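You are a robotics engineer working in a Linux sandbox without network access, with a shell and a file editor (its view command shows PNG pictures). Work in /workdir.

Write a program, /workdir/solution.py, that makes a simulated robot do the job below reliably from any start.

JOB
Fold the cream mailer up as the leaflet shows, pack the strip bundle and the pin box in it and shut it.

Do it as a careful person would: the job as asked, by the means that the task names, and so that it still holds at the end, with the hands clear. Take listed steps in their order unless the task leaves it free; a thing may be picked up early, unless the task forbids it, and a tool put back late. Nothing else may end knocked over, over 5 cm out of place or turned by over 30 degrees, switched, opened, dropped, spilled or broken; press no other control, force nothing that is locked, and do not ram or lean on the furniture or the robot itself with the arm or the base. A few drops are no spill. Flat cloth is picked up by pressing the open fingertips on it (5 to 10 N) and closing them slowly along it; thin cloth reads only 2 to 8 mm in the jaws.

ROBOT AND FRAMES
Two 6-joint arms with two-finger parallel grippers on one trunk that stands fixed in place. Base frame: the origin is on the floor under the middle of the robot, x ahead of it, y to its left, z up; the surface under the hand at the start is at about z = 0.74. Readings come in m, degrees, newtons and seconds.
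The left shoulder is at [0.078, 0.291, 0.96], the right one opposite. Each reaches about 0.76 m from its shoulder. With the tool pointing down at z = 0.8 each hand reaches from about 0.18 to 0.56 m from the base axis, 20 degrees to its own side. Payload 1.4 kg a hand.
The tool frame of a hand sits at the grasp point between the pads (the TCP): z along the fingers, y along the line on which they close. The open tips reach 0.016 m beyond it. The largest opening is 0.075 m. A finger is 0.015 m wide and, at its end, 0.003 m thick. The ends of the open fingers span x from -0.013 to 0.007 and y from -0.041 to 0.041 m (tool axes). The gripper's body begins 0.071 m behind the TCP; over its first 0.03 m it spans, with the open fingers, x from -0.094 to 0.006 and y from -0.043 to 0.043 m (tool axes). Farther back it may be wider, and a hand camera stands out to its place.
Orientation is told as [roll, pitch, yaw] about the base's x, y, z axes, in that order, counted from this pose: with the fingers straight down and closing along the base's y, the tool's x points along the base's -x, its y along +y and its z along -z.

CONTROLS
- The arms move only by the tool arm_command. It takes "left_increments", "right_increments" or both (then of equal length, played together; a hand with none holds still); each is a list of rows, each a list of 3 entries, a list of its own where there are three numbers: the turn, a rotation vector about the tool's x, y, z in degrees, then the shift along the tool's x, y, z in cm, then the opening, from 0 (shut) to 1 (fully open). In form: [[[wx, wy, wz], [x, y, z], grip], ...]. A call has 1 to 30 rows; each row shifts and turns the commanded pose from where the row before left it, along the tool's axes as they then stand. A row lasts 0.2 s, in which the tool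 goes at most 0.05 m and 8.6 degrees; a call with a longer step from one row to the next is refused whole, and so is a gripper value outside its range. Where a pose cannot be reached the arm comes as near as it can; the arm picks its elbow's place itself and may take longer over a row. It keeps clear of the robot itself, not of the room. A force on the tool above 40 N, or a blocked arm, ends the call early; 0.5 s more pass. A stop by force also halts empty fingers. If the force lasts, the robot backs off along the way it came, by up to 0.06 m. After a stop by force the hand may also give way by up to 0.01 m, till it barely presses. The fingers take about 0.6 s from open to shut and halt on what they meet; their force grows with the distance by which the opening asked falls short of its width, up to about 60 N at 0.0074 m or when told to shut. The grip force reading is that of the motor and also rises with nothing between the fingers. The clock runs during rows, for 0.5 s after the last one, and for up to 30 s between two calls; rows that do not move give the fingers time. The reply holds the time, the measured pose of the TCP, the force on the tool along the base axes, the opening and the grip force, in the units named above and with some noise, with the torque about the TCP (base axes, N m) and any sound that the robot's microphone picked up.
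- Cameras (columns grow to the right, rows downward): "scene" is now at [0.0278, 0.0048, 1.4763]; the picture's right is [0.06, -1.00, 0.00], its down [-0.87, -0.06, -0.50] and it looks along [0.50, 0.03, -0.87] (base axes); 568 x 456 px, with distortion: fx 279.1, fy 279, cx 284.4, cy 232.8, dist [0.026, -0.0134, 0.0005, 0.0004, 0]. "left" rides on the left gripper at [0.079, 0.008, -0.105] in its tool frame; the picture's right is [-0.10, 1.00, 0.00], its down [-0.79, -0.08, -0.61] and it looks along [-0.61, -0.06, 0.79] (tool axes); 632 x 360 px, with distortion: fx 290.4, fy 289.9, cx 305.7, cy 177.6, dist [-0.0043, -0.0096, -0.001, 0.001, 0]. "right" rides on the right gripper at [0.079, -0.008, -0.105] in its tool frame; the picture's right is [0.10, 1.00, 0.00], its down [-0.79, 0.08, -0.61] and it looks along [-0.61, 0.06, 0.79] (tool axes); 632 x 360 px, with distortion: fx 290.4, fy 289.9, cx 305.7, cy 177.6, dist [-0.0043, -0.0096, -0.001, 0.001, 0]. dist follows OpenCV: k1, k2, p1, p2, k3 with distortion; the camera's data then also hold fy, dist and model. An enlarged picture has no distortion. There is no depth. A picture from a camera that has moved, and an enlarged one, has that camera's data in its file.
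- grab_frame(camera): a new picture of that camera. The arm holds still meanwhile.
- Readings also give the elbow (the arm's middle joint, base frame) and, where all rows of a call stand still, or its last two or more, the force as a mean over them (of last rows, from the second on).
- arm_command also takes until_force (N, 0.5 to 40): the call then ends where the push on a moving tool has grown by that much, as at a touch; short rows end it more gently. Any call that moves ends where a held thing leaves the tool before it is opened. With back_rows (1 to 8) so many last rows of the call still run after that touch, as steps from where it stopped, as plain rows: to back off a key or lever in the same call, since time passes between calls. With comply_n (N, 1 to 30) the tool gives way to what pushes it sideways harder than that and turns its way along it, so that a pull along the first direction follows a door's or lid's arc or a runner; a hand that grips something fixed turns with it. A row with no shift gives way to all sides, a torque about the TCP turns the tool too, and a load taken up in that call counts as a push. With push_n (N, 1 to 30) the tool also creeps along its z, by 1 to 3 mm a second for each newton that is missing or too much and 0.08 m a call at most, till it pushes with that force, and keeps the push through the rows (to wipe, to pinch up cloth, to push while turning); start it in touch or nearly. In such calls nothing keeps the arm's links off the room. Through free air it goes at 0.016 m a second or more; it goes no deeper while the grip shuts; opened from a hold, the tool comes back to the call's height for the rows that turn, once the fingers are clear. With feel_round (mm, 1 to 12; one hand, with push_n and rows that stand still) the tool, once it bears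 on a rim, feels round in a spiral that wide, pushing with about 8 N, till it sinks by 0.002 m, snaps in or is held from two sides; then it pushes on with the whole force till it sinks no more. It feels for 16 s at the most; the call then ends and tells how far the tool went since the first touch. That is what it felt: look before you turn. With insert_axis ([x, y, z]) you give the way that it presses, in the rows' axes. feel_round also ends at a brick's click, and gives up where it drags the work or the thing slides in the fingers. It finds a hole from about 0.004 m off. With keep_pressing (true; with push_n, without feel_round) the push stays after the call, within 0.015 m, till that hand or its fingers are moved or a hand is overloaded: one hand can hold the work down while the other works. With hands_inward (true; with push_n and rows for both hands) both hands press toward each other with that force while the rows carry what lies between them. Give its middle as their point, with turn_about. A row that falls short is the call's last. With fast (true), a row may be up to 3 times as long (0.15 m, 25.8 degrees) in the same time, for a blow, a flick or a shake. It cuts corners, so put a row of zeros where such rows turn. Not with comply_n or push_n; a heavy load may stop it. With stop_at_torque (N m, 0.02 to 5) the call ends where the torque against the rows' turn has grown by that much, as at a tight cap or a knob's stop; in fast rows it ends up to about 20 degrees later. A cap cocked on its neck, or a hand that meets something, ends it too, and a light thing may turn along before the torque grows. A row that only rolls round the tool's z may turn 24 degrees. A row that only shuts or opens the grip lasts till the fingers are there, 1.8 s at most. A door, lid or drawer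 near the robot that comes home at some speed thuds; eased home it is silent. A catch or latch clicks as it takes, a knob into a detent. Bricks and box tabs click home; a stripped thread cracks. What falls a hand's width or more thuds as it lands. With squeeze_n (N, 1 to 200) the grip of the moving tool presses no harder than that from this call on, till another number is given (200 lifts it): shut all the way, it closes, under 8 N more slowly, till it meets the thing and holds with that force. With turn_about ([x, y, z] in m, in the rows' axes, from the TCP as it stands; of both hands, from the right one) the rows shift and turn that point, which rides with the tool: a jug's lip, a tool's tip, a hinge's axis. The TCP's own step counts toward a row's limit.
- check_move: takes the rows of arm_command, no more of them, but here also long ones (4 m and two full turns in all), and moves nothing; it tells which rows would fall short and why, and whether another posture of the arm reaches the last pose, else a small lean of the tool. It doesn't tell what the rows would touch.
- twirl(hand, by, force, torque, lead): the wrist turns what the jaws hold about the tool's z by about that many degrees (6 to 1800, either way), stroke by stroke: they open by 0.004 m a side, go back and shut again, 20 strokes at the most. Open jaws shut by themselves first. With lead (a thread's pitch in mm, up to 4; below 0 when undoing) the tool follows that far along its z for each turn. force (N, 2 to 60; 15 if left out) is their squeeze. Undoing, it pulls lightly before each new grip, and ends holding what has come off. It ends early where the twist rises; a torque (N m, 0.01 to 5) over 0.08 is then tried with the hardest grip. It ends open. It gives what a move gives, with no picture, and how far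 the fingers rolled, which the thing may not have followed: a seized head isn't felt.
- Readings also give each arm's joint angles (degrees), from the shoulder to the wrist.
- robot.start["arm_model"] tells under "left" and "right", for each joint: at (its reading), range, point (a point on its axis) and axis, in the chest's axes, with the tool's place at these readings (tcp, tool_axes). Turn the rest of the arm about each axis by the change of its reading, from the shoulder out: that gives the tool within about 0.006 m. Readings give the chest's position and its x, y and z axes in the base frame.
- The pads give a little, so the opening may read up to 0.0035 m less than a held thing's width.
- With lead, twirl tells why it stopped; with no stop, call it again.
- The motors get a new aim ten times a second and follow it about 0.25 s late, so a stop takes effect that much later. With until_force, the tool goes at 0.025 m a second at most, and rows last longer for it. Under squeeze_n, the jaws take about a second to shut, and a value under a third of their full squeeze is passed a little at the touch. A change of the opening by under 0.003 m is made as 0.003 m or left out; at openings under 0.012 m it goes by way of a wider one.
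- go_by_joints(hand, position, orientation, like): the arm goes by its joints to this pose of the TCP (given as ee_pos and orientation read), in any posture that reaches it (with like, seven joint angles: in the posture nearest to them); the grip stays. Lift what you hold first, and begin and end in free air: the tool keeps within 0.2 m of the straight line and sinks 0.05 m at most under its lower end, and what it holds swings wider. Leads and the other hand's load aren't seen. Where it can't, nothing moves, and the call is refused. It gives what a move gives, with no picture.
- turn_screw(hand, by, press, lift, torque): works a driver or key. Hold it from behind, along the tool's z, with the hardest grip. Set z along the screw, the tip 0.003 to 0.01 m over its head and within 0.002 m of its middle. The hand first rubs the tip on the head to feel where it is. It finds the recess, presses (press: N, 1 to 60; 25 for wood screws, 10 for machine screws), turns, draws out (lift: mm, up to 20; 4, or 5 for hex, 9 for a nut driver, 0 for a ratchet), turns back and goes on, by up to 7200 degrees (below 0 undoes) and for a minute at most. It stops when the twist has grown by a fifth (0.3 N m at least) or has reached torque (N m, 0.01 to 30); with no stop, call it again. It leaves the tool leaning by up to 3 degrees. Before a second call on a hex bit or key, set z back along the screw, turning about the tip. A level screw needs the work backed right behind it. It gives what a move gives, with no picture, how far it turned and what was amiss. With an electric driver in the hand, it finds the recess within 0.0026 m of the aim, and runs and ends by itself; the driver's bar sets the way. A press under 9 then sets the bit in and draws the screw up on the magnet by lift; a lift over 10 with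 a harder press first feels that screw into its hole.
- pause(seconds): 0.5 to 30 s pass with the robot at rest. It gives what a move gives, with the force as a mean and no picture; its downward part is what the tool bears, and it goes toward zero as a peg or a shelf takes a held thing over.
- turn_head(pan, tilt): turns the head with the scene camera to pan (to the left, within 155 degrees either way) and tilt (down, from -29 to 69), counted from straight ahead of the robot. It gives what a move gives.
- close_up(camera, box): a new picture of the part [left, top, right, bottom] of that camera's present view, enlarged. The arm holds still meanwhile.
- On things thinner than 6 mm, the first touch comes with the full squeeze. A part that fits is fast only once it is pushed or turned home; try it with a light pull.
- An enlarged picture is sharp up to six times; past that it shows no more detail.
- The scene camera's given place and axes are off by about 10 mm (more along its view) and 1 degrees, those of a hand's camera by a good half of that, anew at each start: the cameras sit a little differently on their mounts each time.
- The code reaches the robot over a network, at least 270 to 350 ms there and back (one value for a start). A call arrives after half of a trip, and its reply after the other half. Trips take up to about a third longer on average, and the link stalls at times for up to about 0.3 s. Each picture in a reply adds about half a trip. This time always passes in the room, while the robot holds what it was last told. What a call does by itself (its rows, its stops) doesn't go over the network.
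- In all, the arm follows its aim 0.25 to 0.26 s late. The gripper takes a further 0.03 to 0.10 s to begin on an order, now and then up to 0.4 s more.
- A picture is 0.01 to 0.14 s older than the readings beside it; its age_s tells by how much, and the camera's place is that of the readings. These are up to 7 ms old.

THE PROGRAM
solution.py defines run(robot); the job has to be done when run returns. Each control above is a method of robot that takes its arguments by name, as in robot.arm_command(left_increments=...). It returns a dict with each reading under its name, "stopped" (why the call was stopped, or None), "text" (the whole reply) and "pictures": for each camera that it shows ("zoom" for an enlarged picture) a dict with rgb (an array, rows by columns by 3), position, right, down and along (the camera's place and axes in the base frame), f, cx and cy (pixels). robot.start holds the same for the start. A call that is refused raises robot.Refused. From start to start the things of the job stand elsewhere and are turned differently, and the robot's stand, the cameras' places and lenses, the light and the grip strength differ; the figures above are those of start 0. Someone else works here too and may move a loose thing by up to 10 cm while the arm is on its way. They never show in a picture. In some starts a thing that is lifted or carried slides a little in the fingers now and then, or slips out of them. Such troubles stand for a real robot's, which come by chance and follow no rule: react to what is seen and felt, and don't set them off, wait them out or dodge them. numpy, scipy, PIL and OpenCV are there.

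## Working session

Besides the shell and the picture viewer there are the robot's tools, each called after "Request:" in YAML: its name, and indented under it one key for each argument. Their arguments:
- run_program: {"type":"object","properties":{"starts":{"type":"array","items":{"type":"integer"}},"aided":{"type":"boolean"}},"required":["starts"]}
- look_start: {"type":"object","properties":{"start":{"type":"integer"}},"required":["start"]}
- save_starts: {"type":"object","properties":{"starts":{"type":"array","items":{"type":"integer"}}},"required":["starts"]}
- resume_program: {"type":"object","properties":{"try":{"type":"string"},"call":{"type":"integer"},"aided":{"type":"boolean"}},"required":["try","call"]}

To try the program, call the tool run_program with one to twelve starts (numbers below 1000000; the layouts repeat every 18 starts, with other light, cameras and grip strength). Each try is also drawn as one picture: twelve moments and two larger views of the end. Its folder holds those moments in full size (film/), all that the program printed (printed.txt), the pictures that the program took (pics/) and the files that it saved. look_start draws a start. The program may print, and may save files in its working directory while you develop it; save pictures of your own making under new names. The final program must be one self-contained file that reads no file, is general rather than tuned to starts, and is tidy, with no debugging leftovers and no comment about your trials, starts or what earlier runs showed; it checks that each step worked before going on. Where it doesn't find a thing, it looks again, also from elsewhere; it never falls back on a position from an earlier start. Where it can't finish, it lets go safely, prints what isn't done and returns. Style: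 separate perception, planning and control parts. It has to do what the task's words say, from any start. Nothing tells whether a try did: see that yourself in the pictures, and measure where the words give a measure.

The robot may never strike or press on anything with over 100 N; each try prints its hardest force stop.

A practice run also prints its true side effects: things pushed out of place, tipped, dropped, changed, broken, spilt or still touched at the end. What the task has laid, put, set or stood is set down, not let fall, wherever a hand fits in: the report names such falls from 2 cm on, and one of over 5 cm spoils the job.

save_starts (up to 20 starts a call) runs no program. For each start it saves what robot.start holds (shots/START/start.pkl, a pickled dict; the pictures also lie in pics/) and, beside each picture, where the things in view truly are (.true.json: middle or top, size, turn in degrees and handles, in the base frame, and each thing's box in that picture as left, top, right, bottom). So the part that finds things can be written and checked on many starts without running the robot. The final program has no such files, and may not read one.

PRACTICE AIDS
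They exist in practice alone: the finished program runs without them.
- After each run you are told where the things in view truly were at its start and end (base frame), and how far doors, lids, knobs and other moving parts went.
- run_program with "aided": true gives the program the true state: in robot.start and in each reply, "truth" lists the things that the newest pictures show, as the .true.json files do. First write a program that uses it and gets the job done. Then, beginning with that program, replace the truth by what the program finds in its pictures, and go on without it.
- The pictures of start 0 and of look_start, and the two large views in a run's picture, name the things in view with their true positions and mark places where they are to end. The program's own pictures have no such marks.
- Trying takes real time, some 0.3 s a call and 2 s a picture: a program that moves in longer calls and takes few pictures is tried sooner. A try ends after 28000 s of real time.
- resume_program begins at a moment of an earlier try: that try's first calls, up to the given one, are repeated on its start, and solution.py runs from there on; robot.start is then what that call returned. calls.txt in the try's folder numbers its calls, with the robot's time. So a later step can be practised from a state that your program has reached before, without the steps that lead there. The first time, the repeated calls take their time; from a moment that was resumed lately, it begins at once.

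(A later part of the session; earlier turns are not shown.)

```bash
cd /workdir && wc -l src/*.py dev/dev.py && cat mk.sh last.sh ck.sh && cat src/a_geo.py src/b_model.py
```

```text
  135 src/a_geo.py
  118 src/b_model.py
  337 src/c_vision.py
  107 src/d_plan.py
  149 src/d_steps.py
  240 src/e_arm.py
  264 src/f_job.py
  104 dev/dev.py
 1454 total
#!/bin/bash
# mk.sh [experiment]: build solution.py (with dev helpers if an experiment is named)
cd /workdir
if [ -n "$1" ]; then cat src/*.py dev/dev.py dev/$1.py > solution.py; else cat src/*.py > solution.py; fi
python3 -m py_compile solution.py && echo built
#!/bin/bash
# last.sh [n]: log of the newest run(s)
cd /workdir; p=$(ls runs | tail -1 | cut -d_ -f1); for d in runs/${p}_*; do echo "=== $d"; cut -c1-${W:-200} $d/log.txt | tail -${1:-100}; tail -${2:-3} $d/printed.txt | cut -c1-250; done
#!/bin/bash
# ck.sh: checkpoints of the newest run as resume call numbers
cd /workdir; for d in runs/$(ls runs | tail -1 | cut -d_ -f1)_*; do echo $d $(grep "== checkpoint" $d/log.txt | sed 's/== checkpoint //') " first call: $(head -1 $d/calls.txt)  pauses: $(grep pause $d/calls.txt | tail -12 | cut -d' ' -f1 | tr '\n' ' ')"; done
import math
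import re
from collections import namedtuple

import cv2
import numpy as np
from scipy import ndimage
from scipy.optimize import least_squares
from scipy.sparse import coo_matrix
from scipy.sparse.csgraph import shortest_path
from scipy.spatial import cKDTree
from scipy.spatial.distance import cdist
from scipy.spatial.transform import Rotation

MM = 0.001
X, Y, Z = np.eye(3)


class Trouble(Exception):
    """A step cannot be carried on as planned."""


# ================================================================ geometry

def mm(x, y, z=0.0):
    return np.array([x, y, z]) * MM


def unit(v):
    v = np.asarray(v, float)
    return v / np.linalg.norm(v)


def turn(axis, degrees):
    x, y, z = unit(axis)
    K = np.array([[0, -z, y], [z, 0, -x], [-y, x, 0]])
    a = np.radians(degrees)[..., None, None]
    return np.eye(3) + np.sin(a) * K + (1 - np.cos(a)) * (K @ K)


def turn_vector(R):
    return Rotation.from_matrix(R).as_rotvec()


def angle_between(A, B):
    return math.degrees(np.linalg.norm(turn_vector(A[:3, :3].T @ B[:3, :3])))


def wrapped(degrees):
    return (degrees + 180) % 360 - 180


def pose(R, p):
    T = np.zeros(np.shape(R)[:-2] + (4, 4))
    T[..., :3, :3], T[..., :3, 3], T[..., 3, 3] = R, p, 1
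    return T


def inverse(T):
    return pose(T[:3, :3].T, -T[:3, :3].T @ T[:3, 3])


def carried(T, points):
    return np.asarray(points, float) @ T[:3, :3].T + T[:3, 3]


def shifted(T, by):
    return pose(T[:3, :3], T[:3, 3] + by)


def swung(axis, degrees, about):
    R = turn(axis, degrees)
    return pose(R, about - R @ about)


def between(A, B, share):
    R = A[:3, :3] @ Rotation.from_rotvec(share * turn_vector(A[:3, :3].T @ B[:3, :3])).as_matrix()
    return pose(R, A[:3, 3] + share * (B[:3, 3] - A[:3, 3]))


def twist(d, about):
    """The motion made of a small turn d[:3] about a point and a shift d[3:]."""
    R = Rotation.from_rotvec(d[:3]).as_matrix()
    return pose(R, about - R @ about + d[3:])


def untwist(A, B, about):
    """The turn about a point and the shift that take pose B to pose A."""
    D = A @ inverse(B)
    return np.r_[turn_vector(D[:3, :3]), carried(D, about) - about]


def spread(degrees, millimetres):
    """Standard deviations of a pose: three turns, three shifts."""
    return np.r_[np.radians(np.broadcast_to(degrees, 3)), MM * np.broadcast_to(millimetres, 3)]


def heading(v):
    return math.degrees(math.atan2(v[1], v[0]))


def level(degrees):
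    return turn(Z, degrees)[:, 0]


def in_polygon(xy, loop):
    a, b = loop[None], np.roll(loop, -1, 0)[None]
    x, y = xy[:, :1], xy[:, 1:2]
    spans = (a[..., 1] > y) != (b[..., 1] > y)
    cross = a[..., 0] + (y - a[..., 1]) * (b[..., 0] - a[..., 0]) / (b[..., 1] - a[..., 1] + 1e-12)
    return np.sum(spans & (x < cross), 1) % 2 == 1


def along_sides(loop, step):
    return np.vstack([np.linspace(a, b, math.ceil(np.linalg.norm(b - a) / step), endpoint=False) for a, b in zip(loop, np.roll(loop, -1, 0))])


def fill(loop, step):
    """Points all over a polygon and along its sides."""
    grid = lattice(*[np.arange(a + step / 2, b, step) for a, b in zip(loop.min(0), loop.max(0))]).reshape(-1, 2)
    return np.vstack([grid[in_polygon(grid, loop)], along_sides(loop, step)])


def lattice(*axes):
    return np.stack(np.meshgrid(*axes, indexing='ij'), -1)


def block(x, y, z):
    return lattice(x, y, z).reshape(-1, 3) * MM


def standing_at(x, y, yaw, z):
    return pose(turn(Z, yaw), np.stack(np.broadcast_arrays(x, y, z), -1))


# ================================================================ the mailer
TABLE = 0.74
HALF = 0.0015   # half the board's thickness


def _arc(cx, cy, rx, ry, a0, a1, n):
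    return [(cx + rx * math.cos(a), cy + ry * math.sin(a)) for a in np.radians(np.linspace(a0, a1, n))]


def _mirror(pts):
    return [(-x, y) for x, y in pts]


def _panels():
    """name -> (parent, hinge point, hinge axis, outline in mm, indices of outline edges that are creases)."""
    notch = _arc(0, -115, 11, 11, 180, 0, 7)
    tuck = [(77.4, 225.3)] + _arc(53.4, 253.9, 24, 24, 0, 90, 5)
    out = {
        'floor': (None, (0, 0), (1, 0), [(-93.3, -56.5), (93.3, -56.5), (93.3, 56.5), (-93.3, 56.5)], (0, 1, 2, 3)),
        'front': ('floor', (0, -56.5), (-1, 0), [(-90, -56.5), (-90, -115)] + notch + [(90, -115), (90, -56.5)], (-1,)),
        'back': ('floor', (0, 56.5), (1, 0), [(90, 56.5), (90, 115.6), (-90, 115.6), (-90, 56.5)], (1, -1)),
        'lid': ('back', (0, 115.6), (1, 0), [(82, 115.6), (82, 225.3), (-82, 225.3), (-82, 115.6)], (0, 1, 2, 3)),
        'tuck': ('lid', (0, 225.3), (1, 0), tuck + _mirror(tuck)[::-1], (-1,)),
    }
    ear = [(89.8, 59.6), (138.2, 59.6), (142, 63.2), (142, 97.6), (117, 111.4), (89.8, 113.4)]
    side = {
        'ear_f': ('front', 89.8, [(x, -y) for x, y in ear], (-1,)),
        'ear_b': ('back', 89.8, ear, (-1,)),
        'outer': ('floor', 93.3, [(93.3, -58), (152.2, -58), (152.2, 58), (93.3, 58)], (1, 3)),
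        'top': ('outer', 152.2, [(152.2, -53.8), (158.8, -53.5), (158.8, 53.5), (152.2, 53.8)], (1, 3)),
        'inner': ('top', 158.8, [(158.8, -53.5), (215.7, -50.8), (215.7, 50.8), (158.8, 53.5)], (-1,)),
        'wing': ('lid', 82, [(82, 117.6), (90, 119.4), (99.5, 123.8), (109.5, 132.4), (120, 144.7), (131.8, 165),
                             (131.8, 201), (82, 218.7)], (-1,)),
    }
    for s, tag in ((1, '+'), (-1, '-')):
        for name, (parent, x, pts, creases) in side.items():
            parent += tag if parent in side else ''
            out[name + tag] = (parent, (s * x, 0), (0, -s), pts if s > 0 else _mirror(pts), creases)
    return out


PANELS = _panels()
NAMES = list(PANELS)
FOLDS = NAMES[1:]
ROLLED = {'ear_f': 90, 'ear_b': 90, 'outer': 90, 'top': 80, 'inner': 99}     # the creases of a finished side wall


def sided(name, side):
    return name + '+-'[side < 0]


class Shape:
    """The panels in metres, with points along their cut edges and their creases that the pictures are matched to."""

    def __init__(self):
        self.outline, self.hinge, self.sheet, self.slab, below, marks = {}, {}, {}, {}, {}, []
        for k, (name, (parent, at, axis, outline, creases)) in enumerate(PANELS.items()):
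            loop = self.outline[name] = np.array(outline, float) * MM
            self.hinge[name] = (mm(*at), np.r_[axis, 0.0])
            self.sheet[name] = fill(loop, 0.008) @ np.eye(3)[:2]
            rim = along_sides(loop, 0.02) @ np.eye(3)[:2]
            self.slab[name] = np.r_[rim + HALF * Z, rim - HALF * Z]
            below[name] = below[parent] + [name] if parent else []
            after = np.roll(loop, -1, 0)
            sense = np.sign(np.sum(loop[:, 0] * after[:, 1] - loop[:, 1] * after[:, 0]))
            for i, (a, b) in enumerate(zip(loop, after)):
                count = max(1, round(np.linalg.norm(b - a) / 0.006))
                crease = i in np.mod(creases, len(loop))
                if not crease or (parent and i == len(loop) - 1):
                    outward = sense * unit([b[1] - a[1], a[0] - b[0], 0])
                    marks += [(np.r_[a + (j + 0.5) / count * (b - a), 0], outward, k, crease) for j in range(count)]
        self.points, self.normals, self.owners, self.creases = map(np.array, zip(*marks))
        self.moved_by = np.array([[fold in below[name] for fold in FOLDS] for name in NAMES])


SHAPE = Shape()


class Mailer:
    """Where the mailer's floor lies (T) and how far each crease is folded (degrees)."""

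    def __init__(self, T, angles=None):
        self.T = T.copy()
        self.angles = {name: 0.0 for name in FOLDS}
        self.angles.update(angles or {})

    def with_angles(self, changes):
        return Mailer(self.T, {**self.angles, **changes})

    def frames(self):
        out = {'floor': self.T}
        for name in FOLDS:
            at, axis = SHAPE.hinge[name]
            R = turn(axis, self.angles[name])
            out[name] = out[PANELS[name][0]] @ pose(R, at - R @ at)
        return out

    def at(self, x, y, z=0.0, panel='floor'):
        """The place of a point given in mm on the flat blank, carried along by a panel."""
        T = self.T if panel == 'floor' else self.frames()[panel]
        return carried(T, mm(x, y, z))

    def slabs(self):
        return [carried(T, SHAPE.slab[name]) for name, T in self.frames().items()]

    def cloud(self):
        return np.vstack([carried(T, SHAPE.sheet[name]) for name, T in self.frames().items()])


# The things to pack: length, width and height (mm).
ITEMS = {'strip bundle': (115, 38, 17), 'pin box': (75, 45, 17)}


def springs_back_to(degrees):
    """The angle at which a crease comes to rest after it was held folded so far for a few seconds."""
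    return max(0.0, 0.62 * degrees - 8)
```

```bash
cd /workdir && cat src/c_vision.py
```

```text
# ================================================================ perception

def paint(image, uv, value):
    """Fills the hull of some places in an image."""
    if len(uv) > 2:
        cv2.fillConvexPoly(image, cv2.convexHull(np.rint(uv * 8).astype(np.int32)), value, shift=3)


class View:
    """A picture, with its camera's lens and pose (x right, y down, z along)."""

    def __init__(self, picture):
        self.rgb = np.asarray(picture['rgb'])
        U, _, V = np.linalg.svd(np.c_[picture['right'], picture['down'], picture['along']])
        self.told = pose(U @ V, picture['position'])
        self.T = self.told.copy()
        self.f = np.array([picture['f'], picture.get('fy', picture['f'])], float)
        self.c = np.array([picture['cx'], picture['cy']], float)
        self.dist = np.array(picture.get('dist', np.zeros(5)), float)
        self.size = np.array(self.rgb.shape[1::-1])
        self.smooth = cv2.GaussianBlur(self.rgb.astype(np.float32), (0, 0), 0.7)
        logs = np.log(self.smooth + 25)
        self.light, self.tint, self.redness = logs[..., 0], logs[..., 0] - logs[..., 2], logs[..., 0] - logs[..., 1]
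        self.warm = self.card = None
        self.hidden = np.zeros(self.rgb.shape[:2], bool)
        self.spread = spread(1e-4, 1e-3)

    def local(self, points):
        return (points - self.T[:3, 3]) @ self.T[:3, :3]

    def pixel(self, C):
        z = np.maximum(C[..., 2], 1e-3)
        x, y = np.clip(C[..., 0] / z, -1.6, 1.6), np.clip(C[..., 1] / z, -1.6, 1.6)
        k1, k2, p1, p2, k3 = self.dist
        r2 = x * x + y * y
        k = 1 + r2 * (k1 + r2 * (k2 + r2 * k3))
        xy = np.stack([x * k + 2 * p1 * x * y + p2 * (r2 + 2 * x * x),
                       y * k + p1 * (r2 + 2 * y * y) + 2 * p2 * x * y], -1)
        return xy * self.f + self.c

    def project(self, points):
        return self.pixel(self.local(points))

    def rays(self, uv):
        uv = np.asarray(uv, float)
        C = np.concatenate([(uv - self.c) / self.f, np.ones(uv.shape[:-1] + (1,))], -1)
        for _ in range(5):
            C[..., :2] += (uv - self.pixel(C)) / self.f
        return C @ self.T[:3, :3].T

    def on_plane(self, uv, z):
        d = self.rays(uv)
        return self.T[:3, 3] + d * ((z - self.T[2, 3]) / d[..., 2:])

    def sample(self, image, uv):
        return ndimage.map_coordinates(image, [uv[..., 1], uv[..., 0]], order=1, mode='nearest')

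    def open_at(self, uv, margin=3):
        inside = np.all((uv > margin) & (uv < self.size - 1 - margin), -1)
        ij = np.clip(np.rint(uv).astype(int), 0, self.size - 1)
        return inside & ~self.hidden[ij[..., 1], ij[..., 0]]

    def slope(self, points, normals):
        """How far each point moves along its image normal (pixels) for a shift of the point (m)."""
        C, n = self.local(points), normals * self.f
        return (np.c_[n, -np.sum(n * C[:, :2], 1) / C[:, 2]] / C[:, 2:]) @ self.T[:3, :3].T

    def cover(self, parts):
        """The pixels that some convex parts take up."""
        mask = np.zeros(self.hidden.shape, np.uint8)
        for part in parts:
            C = self.local(part)
            paint(mask, self.pixel(C[C[:, 2] > 0.004]), 1)
        return mask > 0

    def hide(self, parts):
        self.hidden |= ndimage.binary_dilation(self.cover(parts), iterations=3)

    def table_tint(self, parts=()):
        """The tint of the bare table in this camera's pictures."""
        uv = self.project(lattice(np.arange(0.28, 0.62, 0.005), np.arange(-0.3, 0.6, 0.005), [TABLE]).reshape(-1, 3))
        uv = uv[self.open_at(uv) & (self.sample(self.cover(parts).astype(float), uv) == 0)]
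        if len(uv) < 50:
            raise Trouble('the table is not in view')
        return np.percentile(self.sample(self.tint, uv), 35)

    def weigh(self, table_tint):
        """Tells card from table: it is warmer in colour, or so bright that it has lost its colour."""
        self.warm = self.tint - table_tint + 0.25 * np.clip((self.smooth[..., 0] - 232) / 23, 0, 1)
        self.card = np.clip((self.warm - 0.08) / 0.04, -1, 1)
        return self

    def hide_balls(self, balls):
        mask, C = np.zeros(self.hidden.shape, np.uint8), self.local(balls[:, :3])
        for (u, v), centre, radius in zip(self.pixel(C), C, balls[:, 3]):
            if centre[2] > 0.4 * np.linalg.norm(centre):
                cv2.circle(mask, (round(u), round(v)), round(self.f[0] * (radius + 0.003) / centre[2]), 1, -1)
        self.hidden |= mask > 0


def find_edges(view, image, uv, normals, reach):
    """Along each normal, the offset in pixels of the best high-to-low step, and whether there is one."""
    s = np.arange(-reach - 1, reach + 1.01, 0.5)
    line = uv[:, None] + normals[:, None] * s[None, :, None]
    across = normals[:, None, ::-1] * [1, -1]
    value = sum(view.sample(image, line + k * across) for k in (-1.5, 0, 1.5)) / 3
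    drop = value[:, :-4] - value[:, 4:]
    s = s[2:-2]
    peak = (drop[:, 1:-1] >= drop[:, :-2]) & (drop[:, 1:-1] >= drop[:, 2:]) & view.open_at(line[:, 3:-3])
    score = np.where(peak, np.minimum(drop[:, 1:-1], 0.2) * np.exp(-0.5 * (s[1:-1] / reach) ** 2), 0)
    k = score.argmax(1) + 1
    i = np.arange(len(k))
    a, b, c = drop[i, k - 1], drop[i, k], drop[i, k + 1]
    fine = np.clip(0.5 * (a - c) / np.minimum(a - 2 * b + c, -1e-9), -0.5, 0.5)
    return s[k] + 0.5 * fine, score.max(1) > 0.03


def robust_step(J, errors, H0, pull, reach):
    """One step of a fit that discounts stray edges; gives the step and its information matrix."""
    step = np.zeros(len(H0))
    for scale in (reach, 0.5 * reach, 0.3 * reach, 0.3 * reach):
        w = 1 / (1 + ((errors - J @ step) / max(scale, 0.7)) ** 2) ** 2 / max(1.0, 0.4 * reach) ** 2
        H = H0 + J.T @ (J * w[:, None])
        step = np.linalg.solve(H, J.T @ (w * errors) - H0 @ pull)
    return step, H


# The outline of one finger as the hand's camera sees it: tool x, distance from the pad, tool z (mm).
FINGER_OUTLINE = np.array([(-45, 1.7, -29), (-7.2, 0, 16), (6, 0, 16), (6, 2.6, 16), (6.1, 7.3, -10.6), (6.6, 24.5, -52.9)])
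TIP = np.array([0, 0, 0.016])


def fit_mount(view, mount, width):
    """The camera's pose in the tool frame, from where the open fingers show. None if they do not."""
    cuts = [(i, (k + 0.5) / count) for i, count in enumerate((14, 4, 1, 10, 14)) for k in range(count)]
    along = np.array([FINGER_OUTLINE[i + 1] - FINGER_OUTLINE[i] for i, _ in cuts]) * MM
    points = np.array([FINGER_OUTLINE[i] * MM + s * d for (i, s), d in zip(cuts, along)]) + Y * width / 2
    points, along = np.r_[points, points * [1, -1, 1]], np.r_[along, along * [-1, 1, -1]]
    dark = -np.log(view.smooth.mean(2) + 60)
    H0 = np.diag(spread(0.5, 6) ** -2)
    view.T = mount.copy()
    for reach in (30, 25, 20, 14, 10, 6, 4, 3, 2, 2):
        uv = view.project(points)
        t = view.project(points + 0.01 * along) - uv
        normals = t[:, ::-1] * [1, -1] / np.linalg.norm(t, axis=1, keepdims=True)
        normals *= np.sign(normals[25, 0])
        offset, ok = find_edges(view, dark, uv, normals, reach)
        g = view.slope(points, normals)
        step, _ = robust_step(-np.c_[np.cross(points - TIP, g), g][ok], offset[ok], H0, untwist(view.T, mount, TIP), reach)
        view.T = twist(step, TIP) @ view.T
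    return view.T.copy() if np.mean(ok & (np.abs(offset) < 1.2)) > 0.8 else None


def hand_parts(width):
    """The gripper as convex parts (corner points in the tool frame)."""
    sections = [(16, -7.2, 0, 2.6), (-10.6, -29.5, 1, 7.3), (-38, -53, 2, 18.5), (-56, -94, 2.5, 25), (-64, -94, 2.5, 25)]
    rings = [block((back, 6.3), (inner, outer), (z,)) + Y * width / 2 for z, back, inner, outer in sections]
    finger = [np.r_[a, b] for a, b in zip(rings, rings[1:])]
    rack = max(48, width / 2 / MM + 25)
    return finger + [part * [1, -1, 1] for part in finger] + [
        block((-96, 8), (-rack, rack), (-62, -92)), block((-74, -14), (-30, 30), (-92, -190)),
        block((72, 98), (-14, 14), (-100, -130)), block((-14, 72), (-8, 8), (-116, -130))]


def unhidden(frames, eye, points, owners):
    """Which of some points on the mailer no other panel hides."""
    ok = np.ones(len(points), bool)
    for k, name in enumerate(NAMES):
        W = inverse(frames[name])
        e, q = carried(W, eye), carried(W, points)
        near = np.flatnonzero(ok & (owners != k) & (q[:, 2] * np.sign(e[2]) < 0.5 * HALF))
        s = (e[2] - HALF * np.sign(e[2])) / (e[2] - q[near, 2])
        ok[near[in_polygon(e[:2] + s[:, None] * (q[near, :2] - e[:2]), SHAPE.outline[name])]] = False
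    return ok


Edges = namedtuple('Edges', 'points uv normals owners offsets found cover')


def seek_edges(mailer, view, reach):
    """The mailer's edges as a view should show them, and how far off it does show them.

    Its outline is a step in colour; a cut edge that faces the camera is a dark stripe."""
    frames, eye = mailer.frames(), view.T[:3, 3]
    F = np.array([frames[name] for name in NAMES])[SHAPE.owners]
    P = np.einsum('nij,nj->ni', F[:, :3, :3], SHAPE.points) + F[:, :3, 3]
    out, face = np.einsum('nij,nj->ni', F[:, :3, :3], SHAPE.normals), F[:, :3, 2]
    dot = lambda a, b: np.sum(a * b, 1, keepdims=True)
    lift = HALF * face * np.sign(dot(face, eye - P))
    across = np.cross(np.cross(face, out), P - eye)
    across /= np.linalg.norm(across, axis=1, keepdims=True) + 1e-9
    across *= np.sign(dot(across, np.where(dot(out, eye - P) > 0, -lift, out)))
    uv = view.project(P)
    along = view.project(P + MM * np.cross(face, out)) - uv
    n = along[:, ::-1] * [1, -1] / (np.linalg.norm(along, axis=1, keepdims=True) + 1e-9)
    n *= np.sign(dot(n, view.project(P + MM * across) - uv))
    stripe = dot(n, view.project(P - lift) - view.project(P + lift))
    crease, cover = SHAPE.creases, view.cover(mailer.slabs())
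    covered = lambda points, normals: view.sample(cover.astype(np.float32), view.project(points) + 3 * normals) > 0.3
    rim = P + np.where(crease[:, None], HALF * across, -lift * np.sign(stripe))
    dark = ~crease & (stripe[:, 0] > 0.8)
    dark[dark] = unhidden(frames, eye, (P + MM * out)[dark], SHAPE.owners[dark])
    kinds = [(view.warm, rim, n, ~covered(rim, n)), (view.warm, P - HALF * across, -n, crease & ~covered(P - HALF * across, -n)),
             (view.light, P + lift, n, dark), (view.light, rim, -n, dark & covered(rim, n))]
    columns = []
    for image, points, normals, wanted in kinds:
        uv = view.project(points)
        use = wanted & view.open_at(uv) & (view.local(points)[:, 2] > 0.03)
        columns.append((points[use], uv[use], normals[use], SHAPE.owners[use], *find_edges(view, image, uv[use], normals[use], reach)))
    return Edges(*map(np.concatenate, zip(*columns)), cover)


def fit_mailer(start, views, box_spread, angle_spread, reaches=(10, 6, 4, 3, 2, 2)):
    """Moves the mailer, its creases and the cameras till the cut edges lie on those in the pictures."""
    m = Mailer(start.T, start.angles)
    nf = len(FOLDS)
    size = 6 + nf + 6 * len(views)
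    sd = np.concatenate([box_spread, np.radians([angle_spread.get(name, 0.01) for name in FOLDS])] + [v.spread for v in views])
    first = [v.T.copy() for v in views]
    for reach in reaches:
        frames = m.frames()
        pull = np.concatenate([untwist(m.T, start.T, m.T[:3, 3]), np.radians([m.angles[k] - start.angles[k] for k in FOLDS])]
                              + [untwist(v.T, T, v.T[:3, 3]) for v, T in zip(views, first)])
        rows, errors, m.support = [], [], []
        for i, v in enumerate(views):
            P, _, n, owner, offset, ok, _ = seek_edges(m, v, reach)
            m.support.append((int(np.sum(ok & (np.abs(offset) < 1.5))), len(ok)))
            P, n, owner = P[ok], n[ok], owner[ok]
            g = v.slope(P, n)
            J = np.zeros((len(P), size))
            J[:, :6] = np.c_[np.cross(P - m.T[:3, 3], g), g]
            for j, name in enumerate(FOLDS):
                T, (at, axis) = frames[name], SHAPE.hinge[name]
                J[:, 6 + j] = SHAPE.moved_by[owner, j] * (np.cross(P - carried(T, at), g) @ (T[:3, :3] @ axis))
            J[:, 6 + nf + 6 * i:12 + nf + 6 * i] = -np.c_[np.cross(P - v.T[:3, 3], g), g]
            rows.append(J)
            errors.append(offset[ok])
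        step, H = robust_step(np.vstack(rows), np.concatenate(errors), np.diag(sd ** -2), pull, reach)
        m.T = twist(step[:6], m.T[:3, 3]) @ m.T
        for j, name in enumerate(FOLDS):
            m.angles[name] += math.degrees(step[6 + j])
        for i, v in enumerate(views):
            v.T = twist(step[6 + nf + 6 * i:12 + nf + 6 * i], v.T[:3, 3]) @ v.T
    m.cov = np.linalg.inv(H)
    return m


def agreement(mailer, views):
    """How well the pictures bear a state of the mailer out: edges found, less those missed, and card where card should be."""
    total = 0
    for view in views:
        edges = seek_edges(mailer, view, 2.5)
        pixel = np.linalg.norm(view.T[:3, 3] - mailer.T[:3, 3]) / view.f[0]
        total += np.sum(2 * edges.found * np.exp(-0.5 * (edges.offsets / 1.5) ** 2) - 0.8)
        total += view.card[edges.cover & ~view.hidden].sum() * (pixel / 0.007) ** 2
    return total


def search_folds(mailer, views, ranges):
    """Tries each doubtful crease over its range of angles, and keeps those that suit the pictures best."""
    for name, (low, high) in ranges.items():
        trials = [mailer.with_angles({name: angle}) for angle in np.arange(low, high + 1, 2.5)]
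        mailer = max(trials, key=lambda trial: agreement(trial, views))
    return mailer


def match_parts(view, score, parts, T, turns, reach, step):
    """Shifts and turns a thing, made of (convex part, weight), to where it covers the highest scores. Gives its pose and how well it fits."""
    eye, centre = view.T[:3, 3], T[:3, 3]
    shadow = lambda P: ((eye + (P - eye) * (centre[2] - eye[2]) / (P[:, 2:] - eye[2]) - centre) / step)[:, 1::-1]
    trials = [swung(Z, angle, centre) @ T for angle in turns]
    shadows = [[(shadow(carried(trial, part)), weight) for part, weight in parts] for trial in trials]
    n, m = math.ceil(max(np.abs(uv).max() for shapes in shadows for uv, _ in shapes)), math.ceil(reach / step)
    axis = np.arange(-n - m, n + m + 1) * step
    places = centre + lattice(axis, axis, [0])[:, :, 0]
    uv = view.project(places)
    seen = view.open_at(uv) & (view.local(places)[..., 2] > 0.02)
    field, results = (view.sample(score, uv) * seen).astype(np.float32), []
    for trial, shapes in zip(trials, shadows):
        template = np.zeros((2 * n + 1, 2 * n + 1), np.float32)
        for outline, weight in shapes:
            paint(template, outline + n, weight)
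        _, top, _, (j, i) = cv2.minMaxLoc(cv2.matchTemplate(field, template, cv2.TM_CCORR))
        results.append((top, shifted(trial, np.array([i - m, j - m, 0]) * step), top / np.abs(template).sum()))
    return max(results, key=lambda result: result[0])[1:]


def find_mailer(mailer, view, reach, turns):
    """The mailer, folded as it is taken to be, wherever within reach a view shows it best."""
    parts = [(slab, 1) for slab in Mailer(np.eye(4), mailer.angles).slabs()]
    T, _ = match_parts(view, view.card, parts, mailer.T, np.arange(-turns, turns, 3), reach, 0.004)
    return Mailer(T, mailer.angles)


def find_item(name, view, T, reach):
    """Where a thing to pack lies, within reach of a pose: the bundle has two red ends, the pin box is blue. None if it does not show."""
    length, width, height = np.array(ITEMS[name]) / 2
    slab = lambda a, b, margin=0: block((a - margin, b + margin), (-width - margin, width + margin), (-height, height))
    parts = [(slab(-length, length, 9), -0.6), (slab(-length, length), 1)]
    if name == 'strip bundle':
        score, parts = (view.redness - 0.4) / 0.15, parts + [(slab(-0.3 * length, 0.3 * length), 0)]
    else:
        score = (-0.14 - view.warm + 0.25 * (view.smooth[..., 0] > 232)) / 0.06
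    score = np.clip(ndimage.grey_closing(score, 3), -1, 1)
    T, _ = match_parts(view, score, parts, T, np.arange(0, 180, 6), reach, 0.003)
    T, fit = match_parts(view, score, parts, T, np.arange(-7, 7.1, 1), 0.012, 0.001)
    return T if fit > 0.45 else None


class Surroundings:
    """What else stands on the table, from a picture of it all: low things round the items, tall ones elsewhere, and the front edge."""
    LOW, TALL, STEP = TABLE + 0.028, TABLE + 0.3, 0.004

    def __init__(self, view, mailer, items):
        self.xs, self.ys = np.arange(0.1, 0.95, self.STEP), np.arange(-0.6, 0.8, self.STEP)
        places = lattice(self.xs, self.ys, [TABLE])[:, :, 0]
        uv, x = view.project(places), places[..., 0]
        on_mailer = ndimage.binary_dilation(view.cover(mailer.slabs()), iterations=4)
        seen = view.open_at(uv) & (view.sample(on_mailer.astype(float), uv) == 0)
        light, warm = view.sample(view.light, uv), view.sample(view.warm, uv)
        marks = seen & ((ndimage.gaussian_gradient_magnitude(light, 1) > 0.035) | (np.abs(warm) > 0.1))
        middle = seen & (np.abs(places[..., 1] - 0.1) < 0.38)
        barred = (np.sum(marks & middle, 1) > 0.7 * middle.sum(1)) & (self.xs < 0.35)
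        self.front = self.xs[barred].max(initial=self.xs[0])
        self.marks = marks & (x > self.front + 0.01)
        solid = ndimage.binary_opening(ndimage.binary_fill_holes(ndimage.binary_closing(self.marks, iterations=2)), np.ones((6, 6)))
        labels, _ = ndimage.label(solid)
        near_items = cdist(places.reshape(-1, 3), [T[:3, 3] for T in items]).min(1).reshape(x.shape) < 0.06
        low = solid & np.isin(labels, labels[near_items]) | near_items
        self.to_low, self.to_tall = (ndimage.distance_transform_edt(~mask) * self.STEP for mask in (low, solid & ~low & (x > 0.4)))

    def clearance(self, points):
        """How far points are from these things."""
        i, j = (np.clip(np.rint((points[..., k] - axis[0]) / self.STEP).astype(int), 0, len(axis) - 1) for k, axis in enumerate((self.xs, self.ys)))
        return np.minimum(*[np.hypot(far[i, j], np.maximum(0, points[..., 2] - top)) for far, top in ((self.to_low, self.LOW), (self.to_tall, self.TALL))])
```

```bash
cd /workdir && cat src/d_plan.py src/d_steps.py
```

```text
# ================================================================ planning: stops and free ways
OPEN = 0.075
PLATFORM = (0.17, 0.86)     # the robot's own platform reaches so far ahead and so high

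# One stop on a hand's way: tool pose, opening, and the force it is to exert at a point of the tool.
Stop = namedtuple('Stop', 'T width push at', defaults=(np.zeros(3), TIP))


def line(a, b, step=0.02, degrees=6.0, least=1):
    """The stops from one stop (left out) to another."""
    count = math.ceil(max(least, np.linalg.norm(b.T[:3, 3] - a.T[:3, 3]) / step, angle_between(a.T, b.T) / degrees))
    shares = np.arange(1, count + 1) / count
    return [Stop(between(a.T, b.T, s), a.width + s * (b.width - a.width), a.push + s * (b.push - a.push), b.at) for s in shares]


def through(stops, step=0.02, degrees=6.0):
    """The stops along straight lines through some stops, the first left out."""
    return [stop for a, b in zip(stops, stops[1:]) for stop in line(a, b, step, degrees)]


def moved(stop, by):
    return stop._replace(T=shifted(stop.T, by), push=np.zeros(3))


def backed(stop, distance):
    """The stop drawn back along the fingers."""
    return moved(stop, -stop.T[:3, 2] * distance)


def placed(T, stops):
    """Stops given in a frame, in the base frame."""
    return [Stop(T @ stop.T, stop.width, T[:3, :3] @ stop.push, stop.at) for stop in stops]


def tool_axes(along, camera):
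    """The tool's turn with the fingers along one direction and the camera's side toward another."""
    z = unit(along)
    x = unit(camera - z * (camera @ z))
    return np.c_[x, np.cross(z, x), z]


def tool_at(R, place, point=TIP):
    """The tool pose that puts a point of the tool at a place."""
    return pose(R, place - R @ point)


def hand_balls(width):
    """The gripper as balls (x, y, z, radius) in the tool frame."""
    half = width / 2 / MM
    rings = [(13, (-6, 3), 1.5, 4), (3, (-14, -6, 2), 2.5, 5), (-10, (-24, -12, 0), 4, 7), (-27, (-36, -19, -2), 8, 10),
             (-48, (-68, -47, -26, -6), 12, 14)]
    balls = [(x, side * (half + y), z, r) for z, xs, y, r in rings for x in xs for side in (1, -1)]
    balls += [(x, y * max(33, half + 10), -77, 19) for x in (-81, -56, -32, -7) for y in (-1, -0.33, 0.33, 1)]
    balls += [(-44, 0, z, 38) for z in (-115, -145, -175)] + [(85, 0, -115, 23), (52, 0, -123, 14), (22, 0, -123, 14)]
    return np.array(balls) * MM


class Room:
    """What an arm has to keep clear of: points on things, the other arm's balls, the table and the platform."""

    def __init__(self, points, other):
        self.tree, self.other = cKDTree(points), other

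    def gaps(self, arm, postures, width):
        balls = arm.balls(postures, width)
        centres, radii = balls[..., :3], balls[..., 3]
        free = np.minimum(self.tree.query(centres, distance_upper_bound=0.12)[0] - HALF, centres[..., 2] - TABLE)
        apart = (cdist(centres.reshape(-1, 3), self.other[:, :3]) - self.other[:, 3]).min(1).reshape(radii.shape)
        above = np.maximum(centres[..., 0] - PLATFORM[0], centres[..., 2] - PLATFORM[1])
        above[:, -4:] = 1
        return (np.minimum(np.minimum(free, apart - 0.005), above) - radii).min(1)

    def route(self, arm, goal, width):
        """Postures that lead to a goal posture with nothing touched on the way."""
        rng = np.random.default_rng(0)
        ends = [arm.wanted, goal]
        need = min(0.015, self.gaps(arm, np.array(ends), width).min() - 0.003)
        poses = []
        for T in arm.pose_at(np.array(ends)):
            upright = tool_axes(-Z, (arm.base - T[:3, 3]) * [1, 1, 0])
            poses += [shifted(T, Z * h - T[:3, 2] * back) for h, back in ((0.04, 0), (0.1, 0), (0.18, 0), (0, 0.05), (0.06, 0.08))]
            poses += [pose(R, np.r_[T[:2, 3], z]) for R in (upright, between(T, pose(upright, Z), 0.5)[:3, :3]) for z in (0.93, 1.03)]
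            poses += [twist(rng.normal(size=6) * spread(20, 60), T[:3, 3]) @ shifted(T, 0.1 * Z) for _ in range(15)]
        postures, spare = arm.solve(np.array(poses))
        postures = postures[spare > 3]
        nodes = np.vstack([ends, postures[self.gaps(arm, postures, width) > 0.015]]) if len(postures) else np.array(ends)
        tips = arm.pose_at(nodes)[:, :3, 3]
        steps = np.maximum(cdist(tips, tips) / 0.012, cdist(nodes, nodes, 'chebyshev') / 2.5)
        cost, clear = steps + 6, set()
        while True:
            lengths, before = shortest_path(cost, indices=0, return_predecessors=True)
            if np.isinf(lengths[1]):
                raise Trouble(f'no free way for the {arm.side} arm')
            way = [1]
            while way[0]:
                way.insert(0, before[way[0]])
            for a, b in set(zip(way, way[1:])) - clear:
                shares = np.linspace(0, 1, int(steps[a, b]) + 3)[:, None]
                near_end = np.minimum(np.where(a == 0, shares, 9), np.where(b == 1, 1 - shares, 9))[:, 0] * steps[a, b]
                if np.all(self.gaps(arm, nodes[a] + shares * (nodes[b] - nodes[a]), width) > np.minimum(0.015, need + 0.002 * near_end)):
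                    clear.add((a, b))
                else:
                    cost[a, b] = np.inf
            if set(zip(way, way[1:])) <= clear:
                return nodes[way[1:]]


# ================================================================ planning: the folds, in the mailer's frame
FRONT_CREASE, BACK_CREASE = mm(0, -56.5), mm(0, 56.5)


def fingertip(side, width):
    """The tip of one finger (side: +1 or -1 along the tool's y)."""
    return TIP + Y * side * (width / 2 + 0.001)


# Where a flat wall is pinched: the side of the floor it is on, x along its crease (mm), and how far its edge lies from the crease.
WALL_PINCHES = {'front': (-1, -35, 0.0585), 'back': (1, -109, 0.056)}


def wall_pinch(wall, tilt, width, force, asked):
    """One fingertip bears on the board just inside a wall's crease; the other stands beyond the wall's edge."""
    side, x, _ = WALL_PINCHES[wall]
    at = fingertip(-side, width)
    T = tool_at(turn(side * X, tilt) @ tool_axes(-Z, -X), mm(x, side * 50.5, 1.5), at)
    return Stop(T, asked, -(0.2 * side * Y + Z) * force, at)


def front_fork(front, width=0.0, push=np.zeros(3)):
    """The jaws astride the front wall, which stands at an angle."""
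    grip = tool_at(turn(Z, -24) @ tool_axes(Y, -X), mm(-50, -80))
    return Stop(swung(-X, front, FRONT_CREASE) @ grip, width, push)


def lid_fork(back, width=0.0, push=np.zeros(3), steeper=0.0, out=0.0):
    """The jaws astride the lid's left corner, with lid and back wall in line; or drawn out past its edge by some way."""
    R = turn(Z, 22) @ tool_axes(-Y, -X)
    grip = tool_at(turn(X, steeper) @ R, mm(-68, 205) + level(145) * out)
    return Stop(swung(X, back, BACK_CREASE) @ grip, width, push)


def lid_bend(back):
    """The grip on the lid while it folds the back wall; far over, it pushes near the crease so as not to bend the lid."""
    stop = lid_fork(back, push=-Z * np.interp(back, (80, 120, 135, 155), (2.5, 4, 4.5, 7)))
    near_crease = Mailer(np.eye(4), {'back': back}).at(-68, np.interp(back, (125, 150), (205, 140)), 0, 'back')
    return stop._replace(at=carried(inverse(stop.T), near_crease))


def mirrored(stops, side):
    """Stops laid out for the mailer's right side (+1), for either side."""
    flip, swap = np.diag([side, 1, 1, 1.0]), np.diag([1, side, 1, 1.0])
    return [Stop(flip @ stop.T @ swap, stop.width, stop.push * [side, 1, 1], stop.at * [1, side, 1]) for stop in stops]


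def from_side(tilt, lean, spin=0):
    """The tool's turn when it comes from the right (tilt) and from the front (lean); spin takes its camera from the front to the right."""
    return turn(Y, tilt) @ turn(X, lean) @ turn(Z, spin) @ tool_axes(-Z, -Y)


def surface(parts, step=0.002):
    """Points along all lines between the corners of convex parts."""
    return np.vstack([np.linspace(a, b, 2 + int(np.linalg.norm(b - a) / step)) for part in parts
                      for i, a in enumerate(part) for b in part[:i]])


FINGERS = surface([hand_parts(0.0)[k] for k in (0, 1, 4, 5)])


def bearing_on(box, panel, R, x, y, gap=0.0):
    """The shut hand, turned so, with its tip behind a point (mm) of a panel and just touching the panel's outer face."""
    F = box.frames()[panel]
    T = tool_at(R, carried(F, mm(x, y)))
    points = carried(inverse(F) @ T, FINGERS)
    depth = points[in_polygon(points[:, :2], SHAPE.outline[panel]), 2].max()
    return Stop(shifted(T, -F[:3, 2] * (depth + HALF + gap)), 0.0)


# For each flap that is swept round: where it is pushed (mm on the blank) and how hard (N), and the tool's
# tilt, lean and spin with the flap at 0, 90 and 156 degrees. The left ones are given as their mirror images.
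SWEEPS = {'ear_b': ((128, 73), 1.4, (40, 18, -40), (42, 26, -34), (45, 37, -35)),
          'ear_f': ((128, -80), 1.4, (31, 3, 20), (49, 18, -16), (43, 1, -46)),
          'wing+': ((121, 180), 2.6, (62, -3, 65), (73, 0, 58), (71, 38, 64)),
          'wing-': ((121, 192), 2.6, (21, 16, -90), (36, 18, -88), (58, 15, -107))}


def flap_sweep(angles, flap, side, start, end):
    """An ear or a wing pushed round from one angle to another: the way up to it, and the sweep."""
    point, force, *turns = SWEEPS.get(flap) or SWEEPS[sided(flap, side)]

    def stop(angle, gap=0.0):
        R = from_side(*(np.interp(angle, (0, 90, 156), values) for values in zip(*turns)))
        box = Mailer(np.eye(4), {**angles, flap + '+': angle})
        push = box.frames()[flap + '+'][:3, 2] * force * np.interp(angle - start, (0, 20, 150), (0, 0.7, 1))
        return bearing_on(box, flap + '+', R, *point, gap)._replace(push=push * (end > start))

    way = [backed(stop(start, 0.012), 0.04), stop(start, 0.012)]
    return mirrored(way, side), mirrored([stop(a) for a in np.linspace(start, end, 2 + int(abs(end - start) / 7))], side)


def wing_push(back, gap=0.0):
    """The shut hand behind the right wing, to push the lid and the back wall upright."""
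    return bearing_on(Mailer(np.eye(4), {'back': back}), 'wing+', from_side(85, 3, 25), 108, 160, gap)


# A side wall's way up and over: the leading fingertip's x, y and z (mm), the tool's tilt, the opening (mm), and the push along x and z (N).
SHOVEL = [(258, -62, 63, 45, 4, 0, 0), (205, -28, 10, 45, 4, 0, 0)]
SIDE_UP = [(196, -24, 30, 48, 4, -0.3, 1), (182, -18, 52, 52, 4, -0.7, 1.3), (164, -12, 74, 52, 4, -1, 1.2), (142, -12, 90, 50, 4, -1.3, 0.8),
           (120, -12, 99, 50, 4, -1.5, 0.4), (99, -12, 102, 50, 8, -1.5, 0)]
SIDE_OVER = [(80, -12, 99, 50, 28, -2, -0.5), (66, -12, 91, 48, 48, -2, -1.7), (56, -12, 80, 38, 53, -1.5, -2.7), (51, -12, 66, 26, 52, -0.5, -3.3),
             (50, -12, 52, 18, 50, 0.5, -3.5), (54, -12, 38, 11, 45, 0.5, -3.5), (63, -12, 26, 4, 35, 0, -3), (76, -12, 20, 0, 21, 0, -3)]


def side_stop(x, y, z, tilt, opening, push_x, push_z):
    width = opening * MM
    return Stop(tool_at(from_side(tilt, 25), mm(x, y, z), TIP + Y * width / 2), width, np.array([push_x, 0, push_z]))


def side_pinch(width=0.0, push=np.zeros(3), height=20):
    """The jaws astride the right double wall."""
    return Stop(tool_at(from_side(0, 25), mm(90, -12, height)), width, push)


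def standing(lid, tuck):
    """The mailer with its walls up, at the origin."""
    return Mailer(np.eye(4), {'back': 89, 'lid': lid, 'tuck': tuck})


def tuck_fork(side, lid, tuck, width=0.0, push=np.zeros(3)):
    """The jaws of the right (+1) or the left hand astride the tuck flap."""
    x, slant = (50, -55) if side > 0 else (-45, 20)
    return Stop(standing(lid, tuck).frames()['tuck'] @ tool_at(turn(Z, slant) @ tool_axes(-Y, X), mm(x, 255)), width, push)


# The jaws come down over the ridge between lid and tuck flap, fold the flap in by closing, and lower the lid with it:
# the lid's and the flap's fold, the tool's pitch, the rear finger's distance from the lid (mm) and the push down (N).
RIDGE_PINCH = [(2, 70, 0, 12, 2), (5, 90, 0, 6, 4), (8, 108, 0, 0, 5), (10, 122, 0, 0, 5)]
LID_DOWN = [(25, 122, 11, 0, 5), (40, 122, 22, 0, 4), (55, 122, 34, 0, 3), (69, 122, 44, 0, 3)]
# Then the rear fingertip alone presses the lid home: its fold, the tool's pitch, the opening (mm) and the push down (N).
LID_HOME = [(69, 40, 44, 2), (70, 25, 50, 2), (72, 10, 54, 2), (80, 5, 62, 3), (90, 0, 62, 5), (90, 0, 62, 9)]


def lid_tool(pitch):
    return turn(X, pitch) @ turn(Y, -20) @ tool_axes(-Z, X)


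def ridge_pinch(lid, tuck, pitch, gap, force):
    box, R = standing(lid, tuck), lid_tool(pitch)
    face, on_tuck = box.frames()['lid'], box.at(-15, 258, -1.5, 'tuck')
    width = (carried(inverse(face), on_tuck)[2] + HALF + gap * MM) / abs(R[:, 1] @ face[:3, 2])
    at = TIP + mm(-5, 0) + Y * width / 2
    return Stop(tool_at(R, on_tuck, at), width, -force * Z, at)


def lid_press(lid, pitch, opening, force):
    at = fingertip(-1, opening * MM) + mm(-5, 0)
    return Stop(tool_at(lid_tool(pitch), standing(lid, 90).at(-15, 195, -2, 'lid'), at), opening * MM, -force * Z, at)
```

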